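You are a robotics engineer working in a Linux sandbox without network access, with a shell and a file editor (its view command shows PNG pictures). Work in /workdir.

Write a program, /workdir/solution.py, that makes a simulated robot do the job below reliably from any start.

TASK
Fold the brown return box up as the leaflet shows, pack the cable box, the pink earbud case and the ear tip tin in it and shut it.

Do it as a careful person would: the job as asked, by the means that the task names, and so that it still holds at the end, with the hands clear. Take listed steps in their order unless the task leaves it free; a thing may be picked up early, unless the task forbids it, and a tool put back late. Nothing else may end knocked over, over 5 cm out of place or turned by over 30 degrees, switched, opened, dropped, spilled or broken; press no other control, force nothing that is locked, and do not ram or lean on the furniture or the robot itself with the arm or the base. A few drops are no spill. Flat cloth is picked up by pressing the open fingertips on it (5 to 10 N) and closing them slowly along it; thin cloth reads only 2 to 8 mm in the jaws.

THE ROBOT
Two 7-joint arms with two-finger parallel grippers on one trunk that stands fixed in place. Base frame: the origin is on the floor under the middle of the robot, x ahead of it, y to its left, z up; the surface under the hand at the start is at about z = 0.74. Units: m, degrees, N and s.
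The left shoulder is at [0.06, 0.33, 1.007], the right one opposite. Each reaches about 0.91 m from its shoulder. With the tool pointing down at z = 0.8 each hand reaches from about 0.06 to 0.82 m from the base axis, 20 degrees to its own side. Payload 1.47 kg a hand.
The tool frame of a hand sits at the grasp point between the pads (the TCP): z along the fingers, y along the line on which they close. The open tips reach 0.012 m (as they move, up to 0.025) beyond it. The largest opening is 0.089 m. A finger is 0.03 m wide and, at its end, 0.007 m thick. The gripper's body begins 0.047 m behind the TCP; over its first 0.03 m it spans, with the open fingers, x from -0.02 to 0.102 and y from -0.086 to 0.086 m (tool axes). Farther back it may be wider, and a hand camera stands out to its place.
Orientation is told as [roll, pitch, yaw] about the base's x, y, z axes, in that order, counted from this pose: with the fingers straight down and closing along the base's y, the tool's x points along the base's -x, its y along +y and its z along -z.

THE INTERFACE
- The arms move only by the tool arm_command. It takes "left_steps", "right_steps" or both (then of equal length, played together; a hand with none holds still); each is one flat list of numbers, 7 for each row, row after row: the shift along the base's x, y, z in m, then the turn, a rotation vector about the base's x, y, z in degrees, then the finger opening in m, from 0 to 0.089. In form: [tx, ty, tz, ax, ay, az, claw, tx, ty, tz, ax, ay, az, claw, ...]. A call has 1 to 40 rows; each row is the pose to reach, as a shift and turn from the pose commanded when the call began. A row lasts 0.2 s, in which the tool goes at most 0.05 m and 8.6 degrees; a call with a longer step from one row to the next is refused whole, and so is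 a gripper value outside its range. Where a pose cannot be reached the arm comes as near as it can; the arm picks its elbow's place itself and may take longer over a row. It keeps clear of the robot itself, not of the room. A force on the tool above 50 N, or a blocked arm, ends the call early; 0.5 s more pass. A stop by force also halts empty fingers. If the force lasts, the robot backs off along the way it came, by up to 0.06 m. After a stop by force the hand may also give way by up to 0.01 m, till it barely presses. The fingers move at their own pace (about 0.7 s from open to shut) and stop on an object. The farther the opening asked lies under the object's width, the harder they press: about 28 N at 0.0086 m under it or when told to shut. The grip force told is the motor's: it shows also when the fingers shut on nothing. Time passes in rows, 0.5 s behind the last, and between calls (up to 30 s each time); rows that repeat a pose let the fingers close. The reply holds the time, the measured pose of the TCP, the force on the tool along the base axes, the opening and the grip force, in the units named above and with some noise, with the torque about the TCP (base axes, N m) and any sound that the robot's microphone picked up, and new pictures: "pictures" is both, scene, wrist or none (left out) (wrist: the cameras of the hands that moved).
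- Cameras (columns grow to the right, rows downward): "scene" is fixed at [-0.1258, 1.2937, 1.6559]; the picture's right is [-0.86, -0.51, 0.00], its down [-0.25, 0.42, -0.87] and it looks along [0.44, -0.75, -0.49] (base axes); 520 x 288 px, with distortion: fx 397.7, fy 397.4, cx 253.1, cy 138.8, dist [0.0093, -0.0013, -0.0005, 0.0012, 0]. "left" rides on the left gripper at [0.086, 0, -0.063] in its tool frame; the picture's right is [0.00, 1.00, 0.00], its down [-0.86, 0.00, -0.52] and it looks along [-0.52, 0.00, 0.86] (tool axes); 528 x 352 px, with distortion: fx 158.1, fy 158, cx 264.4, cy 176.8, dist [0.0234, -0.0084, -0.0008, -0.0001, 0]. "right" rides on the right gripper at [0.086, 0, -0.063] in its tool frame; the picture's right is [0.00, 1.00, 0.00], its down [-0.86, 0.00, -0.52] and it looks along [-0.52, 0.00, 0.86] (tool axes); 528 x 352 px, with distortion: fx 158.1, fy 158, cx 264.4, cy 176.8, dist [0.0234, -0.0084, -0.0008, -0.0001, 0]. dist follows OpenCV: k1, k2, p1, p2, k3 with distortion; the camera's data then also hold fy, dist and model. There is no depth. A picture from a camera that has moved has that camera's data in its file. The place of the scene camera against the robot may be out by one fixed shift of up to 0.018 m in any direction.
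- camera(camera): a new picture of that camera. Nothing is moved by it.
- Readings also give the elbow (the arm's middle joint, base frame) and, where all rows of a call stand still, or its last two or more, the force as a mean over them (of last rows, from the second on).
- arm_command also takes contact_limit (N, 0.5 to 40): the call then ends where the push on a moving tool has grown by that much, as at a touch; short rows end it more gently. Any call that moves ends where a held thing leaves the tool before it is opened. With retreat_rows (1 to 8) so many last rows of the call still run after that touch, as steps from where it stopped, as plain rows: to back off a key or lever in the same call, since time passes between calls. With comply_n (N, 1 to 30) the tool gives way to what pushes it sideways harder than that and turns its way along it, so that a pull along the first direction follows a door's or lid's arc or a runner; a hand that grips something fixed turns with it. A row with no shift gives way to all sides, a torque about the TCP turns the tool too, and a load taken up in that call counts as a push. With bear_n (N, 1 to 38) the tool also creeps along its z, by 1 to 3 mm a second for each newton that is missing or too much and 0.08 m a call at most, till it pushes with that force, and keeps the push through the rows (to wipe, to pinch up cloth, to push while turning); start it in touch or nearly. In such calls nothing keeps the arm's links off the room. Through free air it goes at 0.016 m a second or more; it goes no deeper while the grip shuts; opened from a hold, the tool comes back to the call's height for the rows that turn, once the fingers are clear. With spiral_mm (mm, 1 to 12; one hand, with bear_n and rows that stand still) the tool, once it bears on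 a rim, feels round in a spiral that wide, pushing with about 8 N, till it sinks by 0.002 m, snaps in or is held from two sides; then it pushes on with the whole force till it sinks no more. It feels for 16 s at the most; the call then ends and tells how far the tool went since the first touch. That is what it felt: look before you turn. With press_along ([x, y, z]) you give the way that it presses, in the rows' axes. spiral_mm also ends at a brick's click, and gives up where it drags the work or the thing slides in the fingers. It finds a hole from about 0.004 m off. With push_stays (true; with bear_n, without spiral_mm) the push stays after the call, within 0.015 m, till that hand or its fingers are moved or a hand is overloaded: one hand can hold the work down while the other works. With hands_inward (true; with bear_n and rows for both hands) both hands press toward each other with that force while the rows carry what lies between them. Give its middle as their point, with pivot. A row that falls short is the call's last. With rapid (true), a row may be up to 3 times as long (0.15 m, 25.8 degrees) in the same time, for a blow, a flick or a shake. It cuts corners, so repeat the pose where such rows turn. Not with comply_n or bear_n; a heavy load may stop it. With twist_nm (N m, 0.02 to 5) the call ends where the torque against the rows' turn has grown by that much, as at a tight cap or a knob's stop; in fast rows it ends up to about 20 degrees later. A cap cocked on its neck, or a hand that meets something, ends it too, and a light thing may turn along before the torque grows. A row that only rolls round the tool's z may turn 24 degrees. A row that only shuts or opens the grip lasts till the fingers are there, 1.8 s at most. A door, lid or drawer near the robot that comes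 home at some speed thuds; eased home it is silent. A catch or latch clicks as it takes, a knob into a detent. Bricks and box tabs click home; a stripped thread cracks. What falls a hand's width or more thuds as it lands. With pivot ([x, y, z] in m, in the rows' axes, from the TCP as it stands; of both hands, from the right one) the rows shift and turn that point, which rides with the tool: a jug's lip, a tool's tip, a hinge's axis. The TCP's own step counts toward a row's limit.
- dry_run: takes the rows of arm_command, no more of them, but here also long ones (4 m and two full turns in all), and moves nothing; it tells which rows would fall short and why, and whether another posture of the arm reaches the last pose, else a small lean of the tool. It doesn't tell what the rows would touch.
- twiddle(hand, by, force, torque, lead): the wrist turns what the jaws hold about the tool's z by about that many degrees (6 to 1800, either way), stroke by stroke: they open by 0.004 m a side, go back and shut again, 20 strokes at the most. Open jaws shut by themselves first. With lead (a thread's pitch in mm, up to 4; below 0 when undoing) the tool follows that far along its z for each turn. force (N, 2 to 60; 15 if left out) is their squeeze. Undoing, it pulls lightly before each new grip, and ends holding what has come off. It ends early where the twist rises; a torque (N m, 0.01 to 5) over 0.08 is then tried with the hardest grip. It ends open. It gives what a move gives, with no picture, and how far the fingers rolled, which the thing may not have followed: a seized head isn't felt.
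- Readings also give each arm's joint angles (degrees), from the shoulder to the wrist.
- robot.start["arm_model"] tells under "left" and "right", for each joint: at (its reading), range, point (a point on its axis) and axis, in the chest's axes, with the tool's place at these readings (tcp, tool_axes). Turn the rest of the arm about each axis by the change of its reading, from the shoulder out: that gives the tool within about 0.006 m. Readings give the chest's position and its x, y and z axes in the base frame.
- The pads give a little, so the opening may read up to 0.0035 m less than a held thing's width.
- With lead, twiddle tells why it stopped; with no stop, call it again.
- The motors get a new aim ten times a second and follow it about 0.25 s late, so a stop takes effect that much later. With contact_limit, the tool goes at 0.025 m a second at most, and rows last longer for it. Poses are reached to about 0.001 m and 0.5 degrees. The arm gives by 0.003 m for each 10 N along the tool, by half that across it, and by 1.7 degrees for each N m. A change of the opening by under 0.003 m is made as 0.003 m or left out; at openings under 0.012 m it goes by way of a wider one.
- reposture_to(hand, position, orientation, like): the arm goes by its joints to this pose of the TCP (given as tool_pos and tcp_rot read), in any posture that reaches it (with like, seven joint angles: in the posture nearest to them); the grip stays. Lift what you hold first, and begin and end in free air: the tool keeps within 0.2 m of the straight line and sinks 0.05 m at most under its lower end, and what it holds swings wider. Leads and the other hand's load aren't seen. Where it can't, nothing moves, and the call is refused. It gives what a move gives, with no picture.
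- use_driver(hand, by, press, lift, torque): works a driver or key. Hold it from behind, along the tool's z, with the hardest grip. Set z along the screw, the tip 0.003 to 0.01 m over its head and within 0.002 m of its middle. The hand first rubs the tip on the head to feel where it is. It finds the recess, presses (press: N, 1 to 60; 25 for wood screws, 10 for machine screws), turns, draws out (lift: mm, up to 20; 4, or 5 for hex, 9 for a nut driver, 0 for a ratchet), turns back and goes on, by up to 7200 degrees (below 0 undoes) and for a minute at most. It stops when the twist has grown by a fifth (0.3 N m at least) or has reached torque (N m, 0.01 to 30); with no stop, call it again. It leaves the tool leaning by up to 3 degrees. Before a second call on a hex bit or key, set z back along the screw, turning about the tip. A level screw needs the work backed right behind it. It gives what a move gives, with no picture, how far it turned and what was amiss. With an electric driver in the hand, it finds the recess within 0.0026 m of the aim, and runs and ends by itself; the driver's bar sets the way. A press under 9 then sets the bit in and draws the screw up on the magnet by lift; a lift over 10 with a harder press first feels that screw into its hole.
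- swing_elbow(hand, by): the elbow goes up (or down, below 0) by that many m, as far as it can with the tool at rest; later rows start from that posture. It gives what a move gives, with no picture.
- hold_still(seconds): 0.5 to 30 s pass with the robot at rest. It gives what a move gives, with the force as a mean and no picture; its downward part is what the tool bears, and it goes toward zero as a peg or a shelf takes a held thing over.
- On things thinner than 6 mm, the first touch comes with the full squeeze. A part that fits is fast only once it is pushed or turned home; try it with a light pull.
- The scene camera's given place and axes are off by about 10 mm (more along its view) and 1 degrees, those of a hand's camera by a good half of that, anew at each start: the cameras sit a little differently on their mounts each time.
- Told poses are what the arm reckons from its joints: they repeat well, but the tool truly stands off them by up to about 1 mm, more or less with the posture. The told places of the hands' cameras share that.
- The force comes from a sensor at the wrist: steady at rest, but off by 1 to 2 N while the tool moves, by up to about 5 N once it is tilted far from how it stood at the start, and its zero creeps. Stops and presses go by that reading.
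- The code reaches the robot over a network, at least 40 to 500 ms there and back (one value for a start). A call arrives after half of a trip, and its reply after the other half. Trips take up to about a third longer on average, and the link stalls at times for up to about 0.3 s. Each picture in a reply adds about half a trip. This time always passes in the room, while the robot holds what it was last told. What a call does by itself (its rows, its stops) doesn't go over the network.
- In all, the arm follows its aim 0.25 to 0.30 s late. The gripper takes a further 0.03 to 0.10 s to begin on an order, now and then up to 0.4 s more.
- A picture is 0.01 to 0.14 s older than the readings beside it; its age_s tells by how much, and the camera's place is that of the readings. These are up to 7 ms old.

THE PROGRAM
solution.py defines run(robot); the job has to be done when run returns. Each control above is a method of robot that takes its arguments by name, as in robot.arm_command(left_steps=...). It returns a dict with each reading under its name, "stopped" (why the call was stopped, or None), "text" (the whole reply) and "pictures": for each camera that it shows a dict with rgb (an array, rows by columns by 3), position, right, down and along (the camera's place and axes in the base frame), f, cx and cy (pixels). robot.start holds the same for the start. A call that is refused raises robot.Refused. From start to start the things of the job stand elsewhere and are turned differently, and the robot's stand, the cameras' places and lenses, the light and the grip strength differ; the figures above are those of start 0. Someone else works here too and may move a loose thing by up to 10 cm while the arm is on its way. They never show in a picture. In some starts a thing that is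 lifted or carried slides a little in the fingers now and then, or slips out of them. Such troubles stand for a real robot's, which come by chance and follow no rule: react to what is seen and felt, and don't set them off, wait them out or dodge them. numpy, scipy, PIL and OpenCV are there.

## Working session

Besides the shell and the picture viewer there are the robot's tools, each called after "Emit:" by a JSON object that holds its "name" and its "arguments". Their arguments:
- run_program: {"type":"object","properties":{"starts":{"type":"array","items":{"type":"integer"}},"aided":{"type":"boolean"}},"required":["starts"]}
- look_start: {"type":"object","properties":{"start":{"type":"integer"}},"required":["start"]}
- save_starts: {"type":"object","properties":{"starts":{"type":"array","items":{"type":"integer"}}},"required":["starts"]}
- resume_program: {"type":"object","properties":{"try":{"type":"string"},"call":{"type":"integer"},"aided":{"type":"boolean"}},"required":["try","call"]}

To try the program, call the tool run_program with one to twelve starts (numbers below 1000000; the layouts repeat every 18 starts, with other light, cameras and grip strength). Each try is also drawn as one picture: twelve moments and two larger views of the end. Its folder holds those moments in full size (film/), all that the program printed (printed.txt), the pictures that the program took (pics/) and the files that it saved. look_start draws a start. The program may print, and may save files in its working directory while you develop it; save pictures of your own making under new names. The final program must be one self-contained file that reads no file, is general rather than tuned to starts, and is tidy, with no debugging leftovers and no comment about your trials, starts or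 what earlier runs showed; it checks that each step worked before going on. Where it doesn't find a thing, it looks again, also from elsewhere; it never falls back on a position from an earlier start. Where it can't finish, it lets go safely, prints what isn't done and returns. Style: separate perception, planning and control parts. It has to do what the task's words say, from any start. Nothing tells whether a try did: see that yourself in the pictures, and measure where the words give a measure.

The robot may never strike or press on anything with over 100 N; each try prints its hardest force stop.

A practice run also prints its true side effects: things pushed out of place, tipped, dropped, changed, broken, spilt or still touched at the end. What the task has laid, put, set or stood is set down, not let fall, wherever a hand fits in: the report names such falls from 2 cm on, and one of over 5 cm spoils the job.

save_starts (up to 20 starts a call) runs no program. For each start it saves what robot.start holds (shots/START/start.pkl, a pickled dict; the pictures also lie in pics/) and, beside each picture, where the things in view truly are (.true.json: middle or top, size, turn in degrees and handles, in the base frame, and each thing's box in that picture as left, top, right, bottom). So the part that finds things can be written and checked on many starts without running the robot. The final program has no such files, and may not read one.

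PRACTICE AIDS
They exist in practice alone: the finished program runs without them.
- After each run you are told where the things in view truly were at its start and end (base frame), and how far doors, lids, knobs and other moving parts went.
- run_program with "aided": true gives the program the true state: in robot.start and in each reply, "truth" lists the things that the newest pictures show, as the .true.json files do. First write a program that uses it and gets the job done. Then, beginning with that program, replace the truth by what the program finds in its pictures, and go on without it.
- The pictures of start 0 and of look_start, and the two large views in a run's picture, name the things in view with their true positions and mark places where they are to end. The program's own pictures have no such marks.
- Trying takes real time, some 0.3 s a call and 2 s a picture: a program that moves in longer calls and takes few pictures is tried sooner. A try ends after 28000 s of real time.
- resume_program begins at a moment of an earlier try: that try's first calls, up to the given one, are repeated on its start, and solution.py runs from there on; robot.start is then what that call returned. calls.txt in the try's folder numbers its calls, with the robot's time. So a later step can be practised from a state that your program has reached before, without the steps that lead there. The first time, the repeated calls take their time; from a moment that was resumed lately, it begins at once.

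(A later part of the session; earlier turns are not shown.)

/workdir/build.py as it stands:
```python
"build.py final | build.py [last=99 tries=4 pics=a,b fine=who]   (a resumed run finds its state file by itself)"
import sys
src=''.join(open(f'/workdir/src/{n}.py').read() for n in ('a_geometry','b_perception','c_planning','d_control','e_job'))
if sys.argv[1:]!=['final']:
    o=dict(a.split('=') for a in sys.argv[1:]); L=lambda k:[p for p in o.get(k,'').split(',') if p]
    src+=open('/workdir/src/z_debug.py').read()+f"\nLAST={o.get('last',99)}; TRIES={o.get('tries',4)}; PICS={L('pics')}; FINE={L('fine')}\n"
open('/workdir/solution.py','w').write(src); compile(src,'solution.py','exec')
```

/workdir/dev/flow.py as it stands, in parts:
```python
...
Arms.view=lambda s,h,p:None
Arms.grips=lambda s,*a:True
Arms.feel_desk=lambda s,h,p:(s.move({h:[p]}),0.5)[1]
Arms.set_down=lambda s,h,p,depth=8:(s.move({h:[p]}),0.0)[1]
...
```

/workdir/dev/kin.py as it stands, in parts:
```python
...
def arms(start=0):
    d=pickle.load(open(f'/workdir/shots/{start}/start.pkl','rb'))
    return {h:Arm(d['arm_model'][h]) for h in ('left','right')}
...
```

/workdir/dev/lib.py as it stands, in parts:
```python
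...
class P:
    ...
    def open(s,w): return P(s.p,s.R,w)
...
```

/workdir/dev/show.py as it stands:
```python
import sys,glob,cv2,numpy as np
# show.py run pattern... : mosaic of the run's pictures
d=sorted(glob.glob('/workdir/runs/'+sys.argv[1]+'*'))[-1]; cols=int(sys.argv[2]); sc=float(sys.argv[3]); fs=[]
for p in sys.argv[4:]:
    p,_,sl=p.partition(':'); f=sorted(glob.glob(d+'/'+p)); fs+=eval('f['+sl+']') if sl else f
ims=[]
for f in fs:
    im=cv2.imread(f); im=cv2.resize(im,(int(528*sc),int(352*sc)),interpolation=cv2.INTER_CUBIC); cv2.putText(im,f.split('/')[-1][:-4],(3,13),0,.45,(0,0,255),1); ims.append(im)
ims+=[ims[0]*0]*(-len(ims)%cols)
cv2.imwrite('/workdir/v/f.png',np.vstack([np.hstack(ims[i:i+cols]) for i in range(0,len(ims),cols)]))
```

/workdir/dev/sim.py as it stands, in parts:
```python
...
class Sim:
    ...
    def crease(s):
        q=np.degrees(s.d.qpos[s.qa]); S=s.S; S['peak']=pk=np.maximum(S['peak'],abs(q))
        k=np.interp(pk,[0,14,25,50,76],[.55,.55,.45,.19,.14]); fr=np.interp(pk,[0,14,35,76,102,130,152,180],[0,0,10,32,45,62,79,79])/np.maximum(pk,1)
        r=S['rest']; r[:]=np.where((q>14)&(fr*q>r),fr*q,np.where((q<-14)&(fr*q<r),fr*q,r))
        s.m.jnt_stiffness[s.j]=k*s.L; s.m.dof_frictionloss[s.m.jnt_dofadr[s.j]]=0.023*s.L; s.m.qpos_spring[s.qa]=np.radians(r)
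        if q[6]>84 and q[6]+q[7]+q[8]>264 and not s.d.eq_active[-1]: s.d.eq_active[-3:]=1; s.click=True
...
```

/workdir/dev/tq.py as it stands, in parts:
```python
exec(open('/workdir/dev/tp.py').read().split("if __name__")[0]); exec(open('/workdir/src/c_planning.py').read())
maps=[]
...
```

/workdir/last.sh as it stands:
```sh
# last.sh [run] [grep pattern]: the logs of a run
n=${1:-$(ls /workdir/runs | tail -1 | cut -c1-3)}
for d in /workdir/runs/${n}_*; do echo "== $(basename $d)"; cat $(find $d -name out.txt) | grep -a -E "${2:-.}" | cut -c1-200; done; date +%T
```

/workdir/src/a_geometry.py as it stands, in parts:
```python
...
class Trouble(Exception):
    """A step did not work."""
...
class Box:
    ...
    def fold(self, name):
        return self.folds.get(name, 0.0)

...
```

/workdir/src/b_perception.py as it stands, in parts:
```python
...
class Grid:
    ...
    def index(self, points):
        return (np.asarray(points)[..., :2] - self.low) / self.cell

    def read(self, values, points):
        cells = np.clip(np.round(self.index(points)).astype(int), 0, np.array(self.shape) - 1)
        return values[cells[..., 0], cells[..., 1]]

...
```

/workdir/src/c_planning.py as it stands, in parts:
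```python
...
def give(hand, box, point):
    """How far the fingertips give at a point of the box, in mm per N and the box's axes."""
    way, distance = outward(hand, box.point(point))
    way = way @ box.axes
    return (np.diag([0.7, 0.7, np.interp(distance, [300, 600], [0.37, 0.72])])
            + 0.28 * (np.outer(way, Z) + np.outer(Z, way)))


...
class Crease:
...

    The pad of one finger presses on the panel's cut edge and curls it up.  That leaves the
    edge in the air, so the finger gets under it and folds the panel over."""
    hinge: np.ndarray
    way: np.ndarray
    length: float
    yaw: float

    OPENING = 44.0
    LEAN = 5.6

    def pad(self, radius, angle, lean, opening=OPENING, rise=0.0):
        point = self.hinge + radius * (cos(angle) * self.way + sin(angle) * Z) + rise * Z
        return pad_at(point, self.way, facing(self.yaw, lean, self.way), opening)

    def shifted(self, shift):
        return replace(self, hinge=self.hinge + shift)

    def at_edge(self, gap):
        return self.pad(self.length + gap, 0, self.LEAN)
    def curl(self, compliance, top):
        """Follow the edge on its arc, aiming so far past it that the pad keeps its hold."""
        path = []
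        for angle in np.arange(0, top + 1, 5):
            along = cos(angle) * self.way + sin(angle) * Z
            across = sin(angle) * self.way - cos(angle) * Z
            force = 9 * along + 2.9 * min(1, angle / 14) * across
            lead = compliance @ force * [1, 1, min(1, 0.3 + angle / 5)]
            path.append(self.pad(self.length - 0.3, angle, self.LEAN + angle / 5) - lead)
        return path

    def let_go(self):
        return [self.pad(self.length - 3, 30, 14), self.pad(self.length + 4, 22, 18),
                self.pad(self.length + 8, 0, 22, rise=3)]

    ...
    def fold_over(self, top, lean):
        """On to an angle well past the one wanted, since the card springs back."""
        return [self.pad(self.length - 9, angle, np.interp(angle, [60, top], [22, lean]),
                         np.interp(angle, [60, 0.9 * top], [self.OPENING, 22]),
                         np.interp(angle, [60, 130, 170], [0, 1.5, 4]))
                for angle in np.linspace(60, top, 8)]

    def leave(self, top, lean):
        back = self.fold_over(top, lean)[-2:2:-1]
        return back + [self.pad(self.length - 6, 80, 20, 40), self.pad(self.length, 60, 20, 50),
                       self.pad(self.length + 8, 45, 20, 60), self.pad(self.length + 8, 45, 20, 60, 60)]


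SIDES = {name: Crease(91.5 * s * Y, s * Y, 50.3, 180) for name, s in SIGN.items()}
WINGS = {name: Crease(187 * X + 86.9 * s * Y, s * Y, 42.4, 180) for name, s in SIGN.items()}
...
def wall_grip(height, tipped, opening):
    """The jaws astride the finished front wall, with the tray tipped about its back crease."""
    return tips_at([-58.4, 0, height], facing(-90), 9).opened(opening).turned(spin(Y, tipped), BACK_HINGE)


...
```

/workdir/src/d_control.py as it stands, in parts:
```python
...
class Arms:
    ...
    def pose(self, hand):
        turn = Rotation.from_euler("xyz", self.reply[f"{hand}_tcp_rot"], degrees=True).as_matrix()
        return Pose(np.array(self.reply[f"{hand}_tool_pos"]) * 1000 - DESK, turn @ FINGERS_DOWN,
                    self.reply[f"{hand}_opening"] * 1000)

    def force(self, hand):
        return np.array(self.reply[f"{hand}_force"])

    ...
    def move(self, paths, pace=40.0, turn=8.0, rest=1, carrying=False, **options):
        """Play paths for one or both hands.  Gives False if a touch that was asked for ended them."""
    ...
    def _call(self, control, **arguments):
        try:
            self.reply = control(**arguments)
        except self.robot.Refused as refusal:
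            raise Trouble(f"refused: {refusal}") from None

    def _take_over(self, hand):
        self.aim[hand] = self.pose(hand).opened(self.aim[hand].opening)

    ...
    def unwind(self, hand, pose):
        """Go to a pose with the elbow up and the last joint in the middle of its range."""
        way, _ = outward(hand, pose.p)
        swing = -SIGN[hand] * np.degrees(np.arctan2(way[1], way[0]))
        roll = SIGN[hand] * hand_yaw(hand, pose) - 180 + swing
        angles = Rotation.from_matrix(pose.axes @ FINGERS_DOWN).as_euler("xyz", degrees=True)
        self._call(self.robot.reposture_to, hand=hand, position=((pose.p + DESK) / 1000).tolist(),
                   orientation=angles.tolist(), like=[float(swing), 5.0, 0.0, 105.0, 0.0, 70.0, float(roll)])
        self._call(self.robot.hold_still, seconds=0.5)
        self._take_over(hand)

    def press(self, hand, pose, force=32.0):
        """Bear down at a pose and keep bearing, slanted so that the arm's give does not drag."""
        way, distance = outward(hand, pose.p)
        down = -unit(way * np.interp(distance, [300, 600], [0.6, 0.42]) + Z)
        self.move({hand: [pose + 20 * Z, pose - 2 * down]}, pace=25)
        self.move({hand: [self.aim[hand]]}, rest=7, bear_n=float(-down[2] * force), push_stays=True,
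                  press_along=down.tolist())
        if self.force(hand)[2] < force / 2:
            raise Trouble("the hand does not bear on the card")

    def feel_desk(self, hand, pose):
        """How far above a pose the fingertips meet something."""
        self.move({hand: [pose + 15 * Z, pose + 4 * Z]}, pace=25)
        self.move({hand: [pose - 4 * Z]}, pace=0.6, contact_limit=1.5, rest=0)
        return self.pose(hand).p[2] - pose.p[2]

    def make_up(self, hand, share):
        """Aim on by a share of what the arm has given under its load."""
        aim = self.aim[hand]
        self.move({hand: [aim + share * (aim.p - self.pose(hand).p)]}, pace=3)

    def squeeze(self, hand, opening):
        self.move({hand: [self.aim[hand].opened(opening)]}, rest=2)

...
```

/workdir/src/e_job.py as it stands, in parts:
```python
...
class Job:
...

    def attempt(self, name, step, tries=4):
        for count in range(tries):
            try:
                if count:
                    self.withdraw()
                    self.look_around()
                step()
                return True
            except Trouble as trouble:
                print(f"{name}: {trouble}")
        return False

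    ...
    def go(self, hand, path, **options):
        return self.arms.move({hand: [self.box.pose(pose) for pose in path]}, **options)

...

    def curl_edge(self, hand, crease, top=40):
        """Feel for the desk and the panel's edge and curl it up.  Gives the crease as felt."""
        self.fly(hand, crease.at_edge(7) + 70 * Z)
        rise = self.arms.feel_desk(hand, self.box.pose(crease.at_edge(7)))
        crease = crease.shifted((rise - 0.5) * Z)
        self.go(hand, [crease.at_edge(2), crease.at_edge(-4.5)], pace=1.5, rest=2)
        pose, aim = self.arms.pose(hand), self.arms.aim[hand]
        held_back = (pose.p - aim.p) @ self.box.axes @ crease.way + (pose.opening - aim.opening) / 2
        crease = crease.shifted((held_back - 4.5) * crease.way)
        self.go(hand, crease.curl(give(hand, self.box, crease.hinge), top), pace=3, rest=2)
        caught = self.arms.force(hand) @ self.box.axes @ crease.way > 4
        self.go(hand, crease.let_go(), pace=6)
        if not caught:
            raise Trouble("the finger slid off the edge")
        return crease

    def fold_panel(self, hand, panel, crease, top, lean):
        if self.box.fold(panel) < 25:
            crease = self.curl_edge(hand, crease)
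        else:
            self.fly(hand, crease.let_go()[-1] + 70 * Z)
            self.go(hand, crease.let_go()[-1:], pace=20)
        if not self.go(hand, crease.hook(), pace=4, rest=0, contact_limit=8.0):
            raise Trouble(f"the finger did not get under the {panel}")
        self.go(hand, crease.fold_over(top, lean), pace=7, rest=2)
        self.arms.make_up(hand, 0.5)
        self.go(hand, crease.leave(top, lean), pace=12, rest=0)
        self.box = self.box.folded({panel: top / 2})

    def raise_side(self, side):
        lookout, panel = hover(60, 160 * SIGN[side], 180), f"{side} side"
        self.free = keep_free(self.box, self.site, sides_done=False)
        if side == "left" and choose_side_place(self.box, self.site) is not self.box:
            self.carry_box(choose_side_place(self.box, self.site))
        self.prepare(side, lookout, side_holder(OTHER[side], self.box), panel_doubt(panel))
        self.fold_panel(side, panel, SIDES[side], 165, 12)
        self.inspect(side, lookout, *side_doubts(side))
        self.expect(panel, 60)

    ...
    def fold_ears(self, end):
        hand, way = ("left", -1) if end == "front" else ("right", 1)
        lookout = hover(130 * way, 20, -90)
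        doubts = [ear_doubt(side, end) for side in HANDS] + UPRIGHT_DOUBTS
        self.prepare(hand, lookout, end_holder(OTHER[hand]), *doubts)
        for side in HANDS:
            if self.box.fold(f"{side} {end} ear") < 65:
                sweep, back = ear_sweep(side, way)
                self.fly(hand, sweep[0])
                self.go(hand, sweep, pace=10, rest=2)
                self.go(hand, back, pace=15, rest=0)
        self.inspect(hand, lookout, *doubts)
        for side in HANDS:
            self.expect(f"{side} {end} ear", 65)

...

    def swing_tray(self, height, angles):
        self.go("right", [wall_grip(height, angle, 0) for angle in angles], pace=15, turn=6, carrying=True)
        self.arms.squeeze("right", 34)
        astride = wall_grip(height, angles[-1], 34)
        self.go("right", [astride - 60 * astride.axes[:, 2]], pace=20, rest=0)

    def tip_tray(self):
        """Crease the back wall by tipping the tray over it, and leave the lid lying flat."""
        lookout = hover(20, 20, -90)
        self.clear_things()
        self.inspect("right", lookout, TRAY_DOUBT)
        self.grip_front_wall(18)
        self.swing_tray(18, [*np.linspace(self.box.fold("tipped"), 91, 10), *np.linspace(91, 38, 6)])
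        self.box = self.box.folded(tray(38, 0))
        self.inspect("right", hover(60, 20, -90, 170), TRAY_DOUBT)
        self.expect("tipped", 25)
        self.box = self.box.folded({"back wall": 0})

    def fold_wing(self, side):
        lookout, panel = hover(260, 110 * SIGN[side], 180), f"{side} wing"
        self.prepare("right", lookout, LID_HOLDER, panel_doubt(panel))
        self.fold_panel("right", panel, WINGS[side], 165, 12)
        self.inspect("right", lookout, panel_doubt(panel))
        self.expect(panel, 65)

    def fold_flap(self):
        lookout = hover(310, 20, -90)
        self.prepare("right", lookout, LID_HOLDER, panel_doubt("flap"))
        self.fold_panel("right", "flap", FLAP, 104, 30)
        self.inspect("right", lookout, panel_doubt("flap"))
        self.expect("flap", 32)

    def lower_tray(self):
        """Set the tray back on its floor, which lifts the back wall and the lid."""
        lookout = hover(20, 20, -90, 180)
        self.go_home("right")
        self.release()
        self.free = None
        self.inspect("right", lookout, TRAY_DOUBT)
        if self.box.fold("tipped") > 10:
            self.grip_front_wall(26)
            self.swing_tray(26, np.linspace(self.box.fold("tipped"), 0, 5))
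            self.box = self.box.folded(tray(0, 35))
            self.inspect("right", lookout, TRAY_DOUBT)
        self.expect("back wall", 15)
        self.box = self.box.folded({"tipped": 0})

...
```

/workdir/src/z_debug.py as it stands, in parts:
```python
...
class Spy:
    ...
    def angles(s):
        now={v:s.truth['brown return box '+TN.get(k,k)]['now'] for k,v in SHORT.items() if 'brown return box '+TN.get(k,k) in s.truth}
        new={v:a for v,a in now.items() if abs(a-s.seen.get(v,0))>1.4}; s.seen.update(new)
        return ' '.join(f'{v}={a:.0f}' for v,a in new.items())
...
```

Emit:
{"name": "run_program", "arguments": {"starts": [11,0], "aided": true}}

```text
start 11: the program ran to its end; ended at 239 s after 109 calls; force stops 1, the hardest at 50 N; side effects: return box right side is still touched; picture: runs/045_start11/film.png
truly, at the start (base frame, m): brown return box middle [0.384, -0.099, 0.741], turned -98.0 degrees; cable box middle [0.27, -0.309, 0.749], turned -34.0 degrees; brown return box inside top [0.386, -0.099, 0.743], turned -98.0 degrees; pink earbud case middle [0.278, 0.164, 0.751], turned 30.0 degrees; ear tip tin middle [0.354, -0.307, 0.748], turned 15.0 degrees; brown return box left back ear middle [0.486, 0.004, 0.741], turned to 0.0 degrees (shut 90.0, open 0.0); brown return box left lid wing middle [0.569, -0.019, 0.741], turned to 0.0 degrees (shut 90.0, open 0.0); brown return box left side middle [0.401, 0.017, 0.741], turned to 0.0 degrees (shut 90.0, open 0.0); brown return box back wall middle [0.47, -0.111, 0.741], turned to -0.0 degrees (shut 90.0, open 0.0); brown return box lid middle [0.551, -0.123, 0.741], turned to -0.0 degrees (shut 90.0, open 0.0); brown return box lid flap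 middle [0.627, -0.134, 0.741], turned to 0.0 degrees (shut 90.0, open 0.0); brown return box left front ear middle [0.314, 0.029, 0.741], turned to -0.0 degrees (shut 90.0, open 0.0); brown return box right lid wing middle [0.539, -0.227, 0.741], turned to 0.0 degrees (shut 90.0, open 0.0); brown return box front wall middle [0.298, -0.086, 0.741], turned to -0.0 degrees (shut 90.0, open 0.0); brown return box right back ear middle [0.453, -0.226, 0.741], turned to 0.0 degrees (shut 90.0, open 0.0); repaired phone middle [0.601, 0.252, 0.783], turned -90.0 degrees
truly, at the end (base frame, m): brown return box middle [0.379, -0.112, 0.742], turned -98.0 degrees; cable box middle [0.27, -0.309, 0.749], turned -34.0 degrees; brown return box inside top [0.381, -0.112, 0.743], turned -98.0 degrees; pink earbud case middle [0.278, 0.164, 0.751], turned 30.0 degrees; ear tip tin middle [0.362, -0.324, 0.748], turned 15.0 degrees; brown return box left side middle [0.396, 0.004, 0.742], turned to 1.7 degrees (shut 90.0, open 0.0); brown return box right side middle [0.367, -0.195, 0.766], turned to 106.2 degrees (shut 90.0, open 0.0); brown return box back wall middle [0.465, -0.124, 0.742], turned to 0.2 degrees (shut 90.0, open 0.0); brown return box front wall middle [0.293, -0.1, 0.742], turned to 0.7 degrees (shut 90.0, open 0.0); brown return box left front ear middle [0.309, 0.016, 0.742], turned to -0.0 degrees (shut 90.0, open 0.0); brown return box left back ear middle [0.481, -0.008, 0.742], turned to 0.1 degrees (shut 90.0, open 0.0); brown return box right back ear middle [0.443, -0.224, 0.77], turned to -41.0 degrees (shut 90.0, open 0.0); brown return box right front ear middle [0.285, -0.202, 0.771], turned to -41.0 degrees (shut 90.0, open 0.0); brown return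 box wall top middle [0.265, -0.096, 0.742], turned to -0.0 degrees (shut 90.0, open 0.0); brown return box inner wall middle [0.238, -0.092, 0.743], turned to -0.0 degrees (shut 90.0, open 0.0); brown return box lid middle [0.546, -0.135, 0.742], turned to -0.2 degrees (shut 90.0, open 0.0)
truly, parts that move: brown return box left back ear turns from 90 (shut) to 0 (open) degrees: 0 at the start, 0 to 0.1 on the way, 0.1 at the end; brown return box left lid wing turns from 90 (shut) to 0 (open) degrees: 0 at the start, 0 to 0 on the way, -0 at the end; brown return box left side turns from 90 (shut) to 0 (open) degrees: 0 at the start, 0 to 15.4 on the way, 1.7 at the end; brown return box back wall turns from 90 (shut) to 0 (open) degrees: -0 at the start, -0 to 1.5 on the way, 0.2 at the end; brown return box lid turns from 90 (shut) to 0 (open) degrees: -0 at the start, -0.2 to -0 on the way, -0.2 at the end; brown return box lid flap turns from 90 (shut) to 0 (open) degrees: 0 at the start, 0 to 0 on the way, -0 at the end; brown return box left front ear turns from 90 (shut) to 0 (open) degrees: -0 at the start, -0 to -0 on the way, -0 at the end; brown return box right lid wing turns from 90 (shut) to 0 (open) degrees: 0 at the start, 0 to 0.7 on the way, 0.7 at the end

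start 0: the program ran to its end; ended at 337 s after 158 calls; force stops 0; side effects: return box is still touched; return box right side is still touched; picture: runs/045_start0/film.png
truly, at the start (base frame, m): brown return box middle [0.584, 0.054, 0.741], turned -83.0 degrees; cable box middle [0.682, -0.189, 0.749], turned -42.0 degrees; brown return box inside top [0.585, 0.054, 0.743], turned -83.0 degrees; pink earbud case middle [0.472, 0.31, 0.751], turned 129.0 degrees; ear tip tin middle [0.434, -0.07, 0.748], turned -87.0 degrees; brown return box right front ear middle [0.51, -0.071, 0.741], turned to 0.0 degrees (shut 90.0, open 0.0); brown return box right side middle [0.597, -0.062, 0.741], turned to 0.0 degrees (shut 90.0, open 0.0); brown return box left front ear middle [0.483, 0.16, 0.741], turned to -0.0 degrees (shut 90.0, open 0.0); brown return box wall top middle [0.469, 0.041, 0.741], turned to -0.0 degrees (shut 90.0, open 0.0); brown return box front wall middle [0.497, 0.044, 0.741], turned to -0.0 degrees (shut 90.0, open 0.0); brown return box inner wall middle [0.441, 0.038, 0.741], turned to -0.0 degrees (shut 90.0, open 0.0); brown return box right back ear middle [0.682, -0.052, 0.742], turned to 0.0 degrees (shut 90.0, open 0.0); brown return box left side middle [0.57, 0.17, 0.741], turned to 0.0 degrees (shut 90.0, open 0.0); green lead middle [0.469, 0.434, 0.742]; brown return box back wall middle [0.67, 0.064, 0.741], turned to -0.0 degrees (shut 90.0, open 0.0); brown return box right lid wing middle [0.766, -0.031, 0.742], turned to 0.0 degrees (shut 90.0, open 0.0)
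truly, at the end (base frame, m): brown return box middle [0.573, 0.047, 0.741], turned -84.0 degrees; brown return box inside top [0.574, 0.047, 0.743], turned -84.0 degrees; pink earbud case middle [0.472, 0.31, 0.751], turned 129.0 degrees; ear tip tin middle [0.433, -0.3, 0.748], turned -87.0 degrees; brown return box right side middle [0.582, -0.048, 0.766], turned to 81.8 degrees (shut 90.0, open 0.0); brown return box front wall middle [0.486, 0.038, 0.742], turned to 0.4 degrees (shut 90.0, open 0.0); brown return box back wall middle [0.659, 0.055, 0.741], turned to 0.1 degrees (shut 90.0, open 0.0); brown return box right front ear middle [0.502, -0.073, 0.764], turned to -35.9 degrees (shut 90.0, open 0.0); brown return box right back ear middle [0.664, -0.056, 0.764], turned to -36.5 degrees (shut 90.0, open 0.0); brown return box wall top middle [0.458, 0.035, 0.742], turned to -0.0 degrees (shut 90.0, open 0.0); brown return box left side middle [0.564, 0.136, 0.767], turned to 94.6 degrees (shut 90.0, open 0.0); brown return box left back ear middle [0.64, 0.162, 0.768], turned to -42.6 degrees (shut 90.0, open 0.0); brown return box inner wall middle [0.43, 0.033, 0.742], turned to -0.0 degrees (shut 90.0, open 0.0); brown return box left front ear middle [0.483, 0.148, 0.768], turned to -42.6 degrees (shut 90.0, open 0.0); brown return box lid middle [0.74, 0.063, 0.742], turned to 0.0 degrees (shut 90.0, open 0.0); brown return box right lid wing middle [0.753, -0.041, 0.742], turned to 1.0 degrees (shut 90.0, open 0.0)
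truly, parts that move: brown return box right front ear turns from 90 (shut) to 0 (open) degrees: 0 at the start, -68.1 to 0 on the way, -35.9 at the end; brown return box right side turns from 90 (shut) to 0 (open) degrees: 0 at the start, 0 to 157.6 on the way, 81.8 at the end; brown return box left front ear turns from 90 (shut) to 0 (open) degrees: -0 at the start, -76 to -0 on the way, -42.6 at the end; brown return box wall top turns from 90 (shut) to 0 (open) degrees: -0 at the start, -0 to -0 on the way, -0 at the end; brown return box front wall turns from 90 (shut) to 0 (open) degrees: -0 at the start, -0 to 1.4 on the way, 0.4 at the end; brown return box inner wall turns from 90 (shut) to 0 (open) degrees: -0 at the start, -0 to -0 on the way, -0 at the end; brown return box right back ear turns from 90 (shut) to 0 (open) degrees: 0 at the start, -68.1 to 0 on the way, -36.5 at the end; brown return box left side turns from 90 (shut) to 0 (open) degrees: 0 at the start, 0 to 160.1 on the way, 94.6 at the end
```

```bash
cd /workdir; ./last.sh 045 "fold_panel|make_up|see . .*rb|see . .*lb|==|stopped|FAIL|^raise" | cut -c1-170
```

```text
== 045_start0
raise the right side: the finger slid off the edge
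  #74 fold_panel:244 RS=48 
  #75 fold_panel:246 R e(1,-3,10) F(-7,-9,15) RS=149 RF=-34 RB=-34 
  #77 fold_panel:251 R e(1,0,4) F(-1,-4,6) RS=158 RF=-68 RB=-68 
  #78 fold_panel:252 RS=94 RF=-38 RB=-38 
  #81 see R q0.95 mv0.5 err(-3,-1,0) rb=-37 rf=-40 rs=95 | 
  #98 fold_panel:244 L e(1,12,-7) LS=6 RS=107 touch
raise the left side: the finger did not get under the left side
  #124 fold_panel:244 L e(0,16,-15) RS=99 touch
raise the left side: the finger did not get under the left side
  #150 fold_panel:244 LS=48 
  #151 fold_panel:246 L e(0,3,8) F(-6,9,17) LS=151 LF=-40 LB=-40 
  #152 make_up L e(1,2,6) F(-3,6,12) LS=160 LF=-74 LB=-74 
  #154 fold_panel:251 L e(1,1,6) F(-3,5,12) LF=-76 LB=-76 RB=-37 
  #155 fold_panel:252 LS=95 LF=-43 LB=-43 
  #158 see L q0.86 mv1.3 err(-2,0,0) lb=-42 lf=-45 ls=96 | 
== 045_start11
  #37 fold_panel:244 RS=48 
  #38 fold_panel:246 R e(1,-3,7) F(-3,-8,16) RS=153 RF=-48 RB=-48 
  #40 fold_panel:251 R e(1,-1,3) F(0,-5,9) RS=159 RF=-73 RB=-73 
  #41 fold_panel:252 RS=95 RF=-41 RB=-41 
  #44 see R q0.77 mv3.0 err(-2,0,0) rb=-40 rf=-42 rs=96 | 
  #62 fold_panel:246 L e(2,1,5) F(-3,5,9) RS=104 
  #63 make_up L e(4,1,7) F(-2,8,12)  
  #65 fold_panel:251 L e(4,1,6) F(-2,7,12)  
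  #66 fold_panel:252 RS=109 
  #69 see L q0.78 mv9.0 err(-2,2,0) lb=-2 lf=2 ls=-1 | 
raise the left side: the left side stands at -1 degrees only
  #84 press R e(0,0,6)  stopped in row 5 (right hand): the force on the tool passed its limit at 50 N (the readings are from after the stop); the commanded pose is now th
raise the left side: stopped in row 5 (right hand): the force on the tool passed its limit at 50 N (the readings are from after the stop); the commanded pose is now the m
  #109 fold_panel:244 L e(1,11,-9)  touch
raise the left side: the finger did not get under the left side
FAILED raise the left side
12:20:46
```

```bash
cd /workdir; ./last.sh 045 | grep -a -v -E "survey|pick|put:" | cut -c1-150
```

```text
== 045_start0
[0] find the box and the things call 0 t=0 cpu=0 None
[1] raise the right side call 10 t=16 cpu=5 (581,54,7)
  #19 set_down 0.4
  #31 set_down 0.6
  #38 see R q0.98 mv2.0 err(-3,-1,0) rs=1 | 
  #40 press L e(-2,1,-4) F(-1,-1,32)  
  #42 see R q0.97 mv1.0 err(-3,-1,0) rs=-1 | 
  #45 feel_desk 1.6
  #46 curl_edge:227 R e(1,-3,0) F(-1,-4,2)  
  #47 curl_edge:231 RS=4 
raise the right side: the finger slid off the edge
  #50 withdraw:106 L e(-9,6,-23)  
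  #51 travel L e(-9,5,-23)  
  #57 see L q0.99 mv2.6 err(-3,0,0)  | 
  #57 see R q0.97 mv3.0 err(-3,1,0)  | 
  #63 see R q0.99 mv1.5 err(-3,-1,0) rs=1 | 
  #65 press L e(-1,1,-4) F(0,-2,32)  
  #67 see R q0.97 mv0.2 err(-3,-1,0) rs=2 | 
  #70 feel_desk 1.4
  #71 curl_edge:227 R e(-1,-2,0) F(-2,-4,3)  
  #72 curl_edge:231 R e(0,-5,-1) F(1,-6,0) RS=42 
  #73 curl_edge:233 RS=18 
  #74 fold_panel:244 RS=48 
  #75 fold_panel:246 R e(1,-3,10) F(-7,-9,15) RS=149 RF=-34 RB=-34 
  #77 fold_panel:251 R e(1,0,4) F(-1,-4,6) RS=158 RF=-68 RB=-68 
  #78 fold_panel:252 RS=94 RF=-38 RB=-38 
  #81 see R q0.95 mv0.5 err(-3,-1,0) rb=-37 rf=-40 rs=95 | 
[2] raise the left side call 81 t=175 cpu=11 (580,54,7)
  #82 travel L e(-9,5,-23)  
  #87 see L q0.97 mv2.8 err(-2,0,0) ls=4 | 
  #88 press R e(1,2,6) F(-5,0,11) RS=96 
  #89 press R e(1,-1,4) F(-1,1,31) RS=93 
  #91 see L q0.93 mv0.7 err(-1,0,0) ls=2 | 
  #94 feel_desk 1.1
  #95 curl_edge:227 L e(0,3,0) F(-1,5,3)  
  #96 curl_edge:231 L e(1,9,-1) F(0,12,1) w46.0 LS=16 RS=102 
  #97 curl_edge:233 LS=3 
  #98 fold_panel:244 L e(1,12,-7) LS=6 RS=107 touch
raise the left side: the finger did not get under the left side
  #99 withdraw:106 LS=3 RS=103 
  #100 withdraw:106 R e(-9,-3,-23) RS=94 
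  #103 travel R e(-9,-3,-24)  
  #107 see L q0.98 mv8.2 err(-3,2,0)  | 
  #107 see R q0.97 mv9.0 err(-4,0,1)  | 
  #113 see L q0.89 mv1.2 err(-3,1,0) ls=6 | 
  #114 press R e(-1,1,6) F(-4,0,10)  
  #115 press R e(0,0,4) F(-2,0,32)  
  #117 see L q0.95 mv1.1 err(-2,0,1) ls=5 | 
  #120 feel_desk 1.2
  #121 curl_edge:227 L e(0,3,0) F(0,5,3)  
  #122 curl_edge:231 L e(2,10,-1) F(0,14,2) w46.4 LS=16 RS=100 BW=2 
  #123 curl_edge:233 LS=4 RS=96 
  #124 fold_panel:244 L e(0,16,-15) RS=99 touch
raise the left side: the finger did not get under the left side
  #125 withdraw:106 RS=96 BW=0 
  #126 withdraw:106 R e(-9,-3,-24) RS=87 
  #129 travel R e(-9,-3,-24)  
  #133 see L q0.80 mv7.0 err(-2,1,0)  | 
  #133 see R q0.93 mv8.4 err(-3,-1,0)  | 
  #139 see L q0.78 mv2.9 err(-1,0,0) ls=3 | 
  #140 press RS=82 RF=-37 
  #141 press R e(-1,0,-4) F(1,2,31)  
  #143 see L q0.83 mv2.0 err(-2,0,0) ls=5 | 
  #146 feel_desk 1.1
  #147 curl_edge:227 L e(0,4,0) F(-1,5,4)  
  #148 curl_edge:231 L e(1,4,0) F(0,5,1) LS=42 
  #149 curl_edge:233 LS=18 
  #150 fold_panel:244 LS=48 
  #151 fold_panel:246 L e(0,3,8) F(-6,9,17) LS=151 LF=-40 LB=-40 
  #152 make_up L e(1,2,6) F(-3,6,12) LS=160 LF=-74 LB=-74 
  #154 fold_panel:251 L e(1,1,6) F(-3,5,12) LF=-76 LB=-76 RB=-37 
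  #155 fold_panel:252 LS=95 LF=-43 LB=-43 
  #158 see L q0.86 mv1.3 err(-2,0,0) lb=-42 lf=-45 ls=96 | 
== 045_start11
[0] find the box and the things call 0 t=0 cpu=0 None
[1] raise the right side call 10 t=16 cpu=5 (383,-97,352)
  #19 set_down 0.6
  #26 see R q0.82 mv5.2 err(-1,-3,0) rs=18 | 
  #28 press L e(-2,1,-5) F(-1,-2,32)  
  #30 see R q0.81 mv0.9 err(-1,-2,0) rs=16 | 
  #33 feel_desk 0.7
  #34 curl_edge:227 R F(1,-4,3)  
  #35 curl_edge:231 R e(1,-4,2) F(2,-11,5) RS=41 
  #36 curl_edge:233 RS=17 
  #37 fold_panel:244 RS=48 
  #38 fold_panel:246 R e(1,-3,7) F(-3,-8,16) RS=153 RF=-48 RB=-48 
  #40 fold_panel:251 R e(1,-1,3) F(0,-5,9) RS=159 RF=-73 RB=-73 
  #41 fold_panel:252 RS=95 RF=-41 RB=-41 
  #44 see R q0.77 mv3.0 err(-2,0,0) rb=-40 rf=-42 rs=96 | 
[2] raise the left side call 44 t=101 cpu=8 (383,-98,352)
  #45 travel L e(-7,6,-19)  
  #50 see L q0.95 mv3.2 err(-1,1,0) ls=-0 | 
  #51 press R e(1,2,5) F(-3,1,17) RS=98 
  #52 press R e(0,2,3) F(-4,3,31)  
  #54 see L q0.91 mv0.7 err(-1,3,-1) ls=2 | 
  #57 feel_desk 0.6
  #59 curl_edge:231 L e(2,7,-1) F(0,12,1) w45.9 LS=15 RS=109 
  #60 curl_edge:233 LS=1 RS=106 
  #62 fold_panel:246 L e(2,1,5) F(-3,5,9) RS=104 
  #63 make_up L e(4,1,7) F(-2,8,12)  
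  #65 fold_panel:251 L e(4,1,6) F(-2,7,12)  
  #66 fold_panel:252 RS=109 
  #69 see L q0.78 mv9.0 err(-2,2,0) lb=-2 lf=2 ls=-1 | 
raise the left side: the left side stands at -1 degrees only
  #71 withdraw:106 R e(-5,-6,-13) RS=95 
  #73 travel R e(-4,-6,-13)  
  #77 see L q0.97 mv5.5 err(-2,1,0)  | 
  #77 see R q0.99 mv5.3 err(-2,1,0)  | 
  #83 see L q0.94 mv1.0 err(-2,2,0) ls=-1 | 
  #84 press R e(0,0,6)  stopped in row 5 (right hand): the force on the tool passed its limit at 50 N (the readings are from after the stop); the comm
raise the left side: stopped in row 5 (right hand): the force on the tool passed its limit at 50 N (the readings are from after the stop); the command
  #92 see L q0.98 mv1.0 err(-2,1,0)  | 
  #92 see R q1.00 mv1.7 err(-2,1,0)  | 
  #98 see L q0.91 mv1.9 err(-1,2,0) ls=-1 | 
  #99 press R e(1,2,4) F(-2,1,16) RS=98 
  #100 press R e(1,2,3) F(-3,4,32) RS=100 
  #102 see L q0.83 mv0.3 err(-2,2,0) ls=-1 | 
  #105 feel_desk 0.7
  #107 curl_edge:231 L e(2,9,-1) F(0,13,1) w46.9 LS=15 RS=108 BW=2 
  #108 curl_edge:233 LS=2 RS=105 
  #109 fold_panel:244 L e(1,11,-9)  touch
raise the left side: the finger did not get under the left side
FAILED raise the left side
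12:24:20
```

```bash
cd /workdir; python3 dev/show.py 045_start11 2 1.4 'film/*:6:10'
```

```text
(no output)
```

View /workdir/v/f.png

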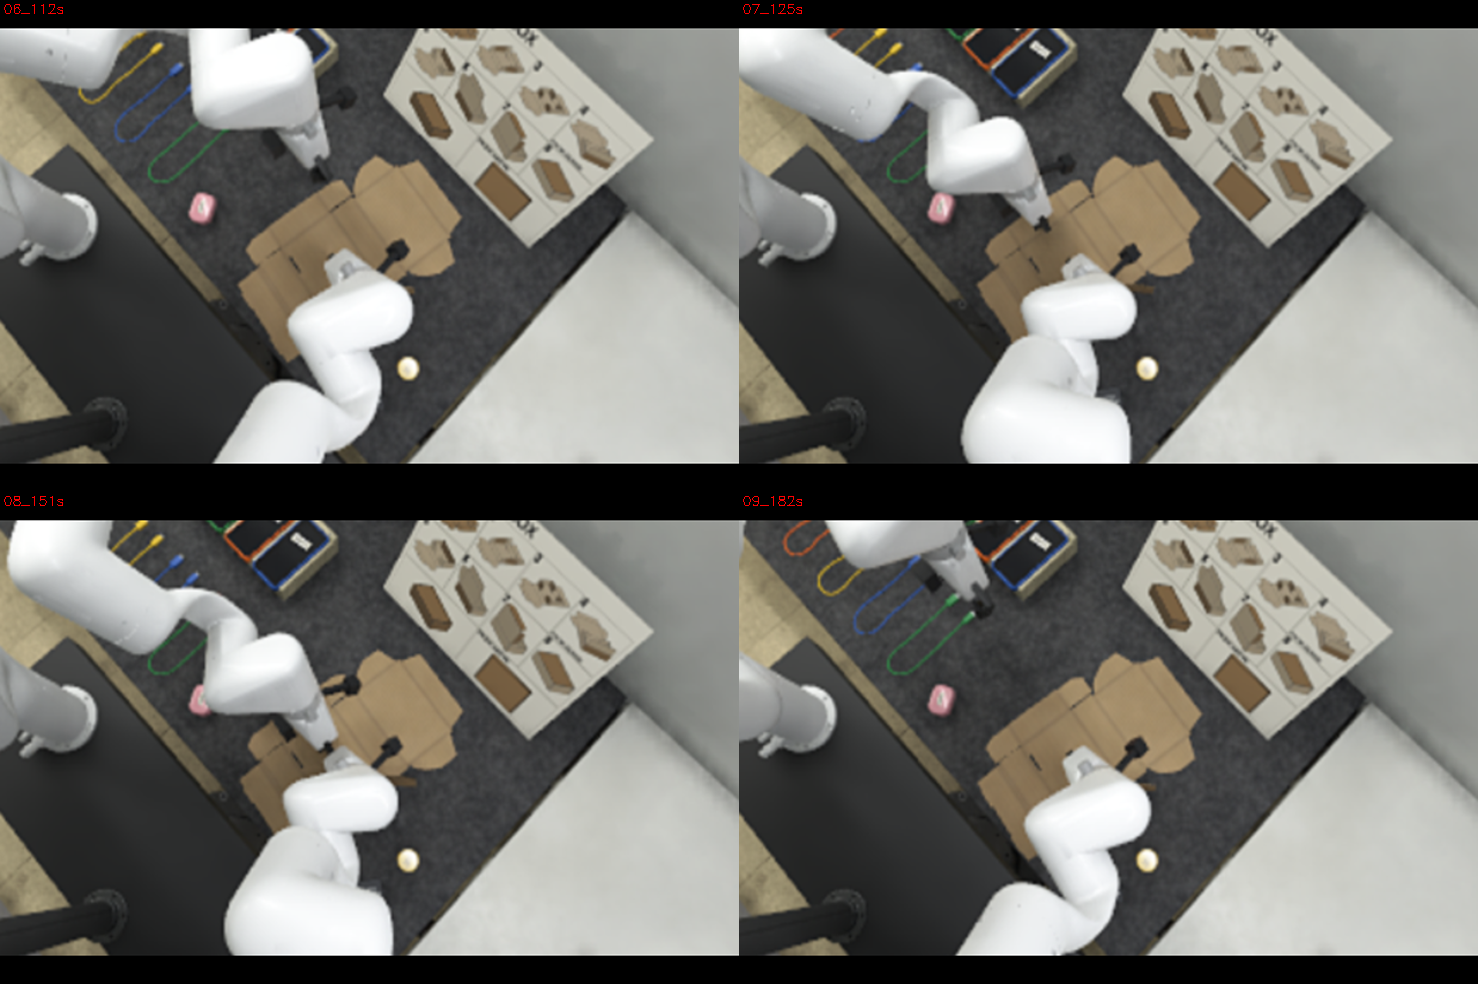

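```bash
cd /workdir; python3 - <<'E'
p='/workdir/src/c_planning.py'; s=open(p).read()
s=s.replace("""    OPENING = 44.0
    LEAN = 5.6
""","""    OPENING = 44.0
    LEAN = 5.6
    PUSH = 10.5
""")
s=s.replace("force = 9 * along + 2.9","force = self.PUSH * along + 2.9")
old=s[s.index("    def leave(self"):s.index("SIDES = {")]
new='''    def leave(self, top, lean, spread):
        """Back and away.  With `spread` the other finger leaves the panel leaning outward a little."""
        back = self.fold_over(top, lean)[-2:2:-1] + [self.pad(self.length - 6, 80, 20, 40)]
        back.append(self.pad(self.length - 6, 45, 20, 29) if spread else self.pad(self.length, 60, 20, 50))
        return back + [self.pad(self.length + 8, 45, 20, 60), self.pad(self.length + 8, 45, 20, 60, 60)]


'''
s=s.replace(old,new); open(p,'w').write(s)

p='/workdir/src/d_control.py'; s=open(p).read()
s=s.replace("""        self._call(self.robot.hold_still, seconds=0.5)
        self._take_over(hand)
""","""        self.wait(0.5)
        self._take_over(hand)

    def wait(self, seconds):
        self._call(self.robot.hold_still, seconds=seconds)
""")
old=s[s.index("        self.move({hand: [pose + 20 * Z, pose - 2 * down]}"):s.index("    def feel_desk")]
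new='''        self.move({hand: [pose + 22 * Z]}, pace=25, rest=0)
        if not self.move({hand: [pose - 2 * down]}, pace=5, contact_limit=8.0):
            raise Trouble("the hand met something on its way down")
        self.move({hand: [self.aim[hand]]}, rest=7, bear_n=float(-down[2] * force), push_stays=True,
                  press_along=down.tolist())
        if self.force(hand)[2] < force / 2 or self.pose(hand).p[2] > pose.p[2] + 2:
            raise Trouble("the hand does not bear on the card")

'''
s=s.replace(old,new); open(p,'w').write(s)

p='/workdir/src/e_job.py'; s=open(p).read()
old=s[s.index("        self.go(hand, crease.curl(give(hand"):s.index("        self.go(hand, crease.let_go(), pace=6)")]
new='''        compliance = give(hand, self.box, crease.hinge)
        self.go(hand, crease.curl(compliance, 0), pace=2, rest=2)
        missing = crease.PUSH - self.push_on(hand, crease)
        deeper = crease.shifted(-0.8 * np.clip(missing, -3, 5) * crease.way)
        self.go(hand, deeper.curl(compliance, 0) * 2 + deeper.curl(compliance, top), pace=3, rest=2)
        caught = self.push_on(hand, crease) > 4
'''
s=s.replace(old,new)
s=s.replace('''    def curl_edge(self''','''    def push_on(self, hand, crease):
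        return self.arms.force(hand) @ self.box.axes @ crease.way

    def curl_edge(self''')
s=s.replace('''    def fold_panel(self, hand, panel, crease, top, lean):
''','''    def fold_panel(self, hand, panel, crease, top, lean, dwell, spread=False):
        """Fold a panel over and hold it there for `dwell` seconds, so that the crease sets."""
''')
s=s.replace('''        self.arms.make_up(hand, 0.5)
        self.go(hand, crease.leave(top, lean), pace=12, rest=0)
''','''        self.arms.wait(0.4 * dwell)
        self.arms.make_up(hand, 0.4)
        self.arms.wait(0.6 * dwell)
        self.go(hand, crease.leave(top, lean, spread), pace=12, rest=0)
''')
s=s.replace("SIDES[side], 165, 12)","SIDES[side], 165, 12, dwell=7, spread=True)").replace("WINGS[side], 165, 12)","WINGS[side], 165, 12, dwell=2.5)").replace("FLAP, 104, 30)","FLAP, 104, 30, dwell=1.5)")
s=s.replace("self.go(hand, sweep, pace=10, rest=2)","self.go(hand, sweep, pace=10, rest=0)\n                self.arms.wait(3.5)")
s=s.replace('''    def swing_tray(self, height, angles):
        self.go("right", [wall_grip(height, angle, 0) for angle in angles], pace=15, turn=6, carrying=True)
        self.arms.squeeze("right", 34)
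        astride = wall_grip(height, angles[-1], 34)
''','''    def swing_tray(self, height, start, end):
        path = [wall_grip(height, angle, 0) for angle in np.linspace(start, end, int(abs(end - start) / 10) + 2)]
        self.go("right", path, pace=15, turn=6, carrying=True)

    def let_tray_go(self, height, tipped):
        self.arms.squeeze("right", 34)
        astride = wall_grip(height, tipped, 34)
''')
s=s.replace('''        self.swing_tray(18, [*np.linspace(self.box.fold("tipped"), 91, 10), *np.linspace(91, 38, 6)])
''','''        self.swing_tray(18, self.box.fold("tipped"), 91)
        self.arms.wait(2.0)
        self.swing_tray(18, 91, 38)
        self.let_tray_go(18, 38)
''')
s=s.replace('''            self.swing_tray(26, np.linspace(self.box.fold("tipped"), 0, 5))
''','''            self.swing_tray(26, self.box.fold("tipped"), 0)
            self.let_tray_go(26, 0)
''')
s=s.replace("def attempt(self, name, step, tries=4)","def attempt(self, name, step, tries=6)")
open(p,'w').write(s)
p='/workdir/dev/flow.py'; s=open(p).read()
s=s.replace("Arms.grips=lambda s,*a:True","Arms.grips=lambda s,*a:True\nArms.wait=lambda s,t:None")
open(p,'w').write(s)
E
sed -n '140,147p;229,233p' dev/steps.py; python3 dev/flow.py 0 11 | head -3; python3 build.py tries=3 pics=wall,wing,flap,pack,shut
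```

```text
def tipup(g,T='wrist',top=91,end=38):
    q=tip([-58.4,0,18],ori(-90),9).open(34); H=[61.6,0,1.5]
    g.go(right=[q+[0,0,75],q],hold=1); q=q.open(0); g.go(right=q,hold=3,tag='grip',pictures=T)
    for A in ((10,20,30),(40,50,60),(70,80,top),(75,60,50),(end,)):
        g.go(right=[q.turn(rot('v',a),H) for a in A],step=15,deg=6,hold=1,tag=f'tip{A[-1]}',pictures=T)
    q=q.turn(rot('v',end),H).open(34); g.go(right=q,hold=2,tag='open',pictures=T)
    g.go(right=q+rot('v',end)@[0,0,60],hold=1,tag='out',pictures='both')

def untip(g,a0=36,T='wrist'):
    H=[61.6,0,1.5]; q0=tip([-58.4,0,26],ori(-90),9); q=q0.turn(rot('v',a0),H).open(40)
    g.go(right=[q+rot('v',a0)@[0,0,50],q],hold=1); g.go(right=q.open(0),hold=3,tag='grip',pictures=T)
    g.go(right=[q0.open(0).turn(rot('v',a),H) for a in np.linspace(a0,0,5)[1:]],step=15,deg=6,hold=1,tag='flat',pictures=T)
    g.go(right=q0.open(36),hold=2); g.go(right=q0.open(36)+[0,0,140],tag='out',pictures='both')
0 249 632; 11 230 593; 
raise the right side     gap 8 11  max 668 (0, 'r')  min 293 (11, 'r') x 353 11
raise the left side      gap 8 11  max 662 (0, 'r')  min 324 (11, 'r') x 366 11
```

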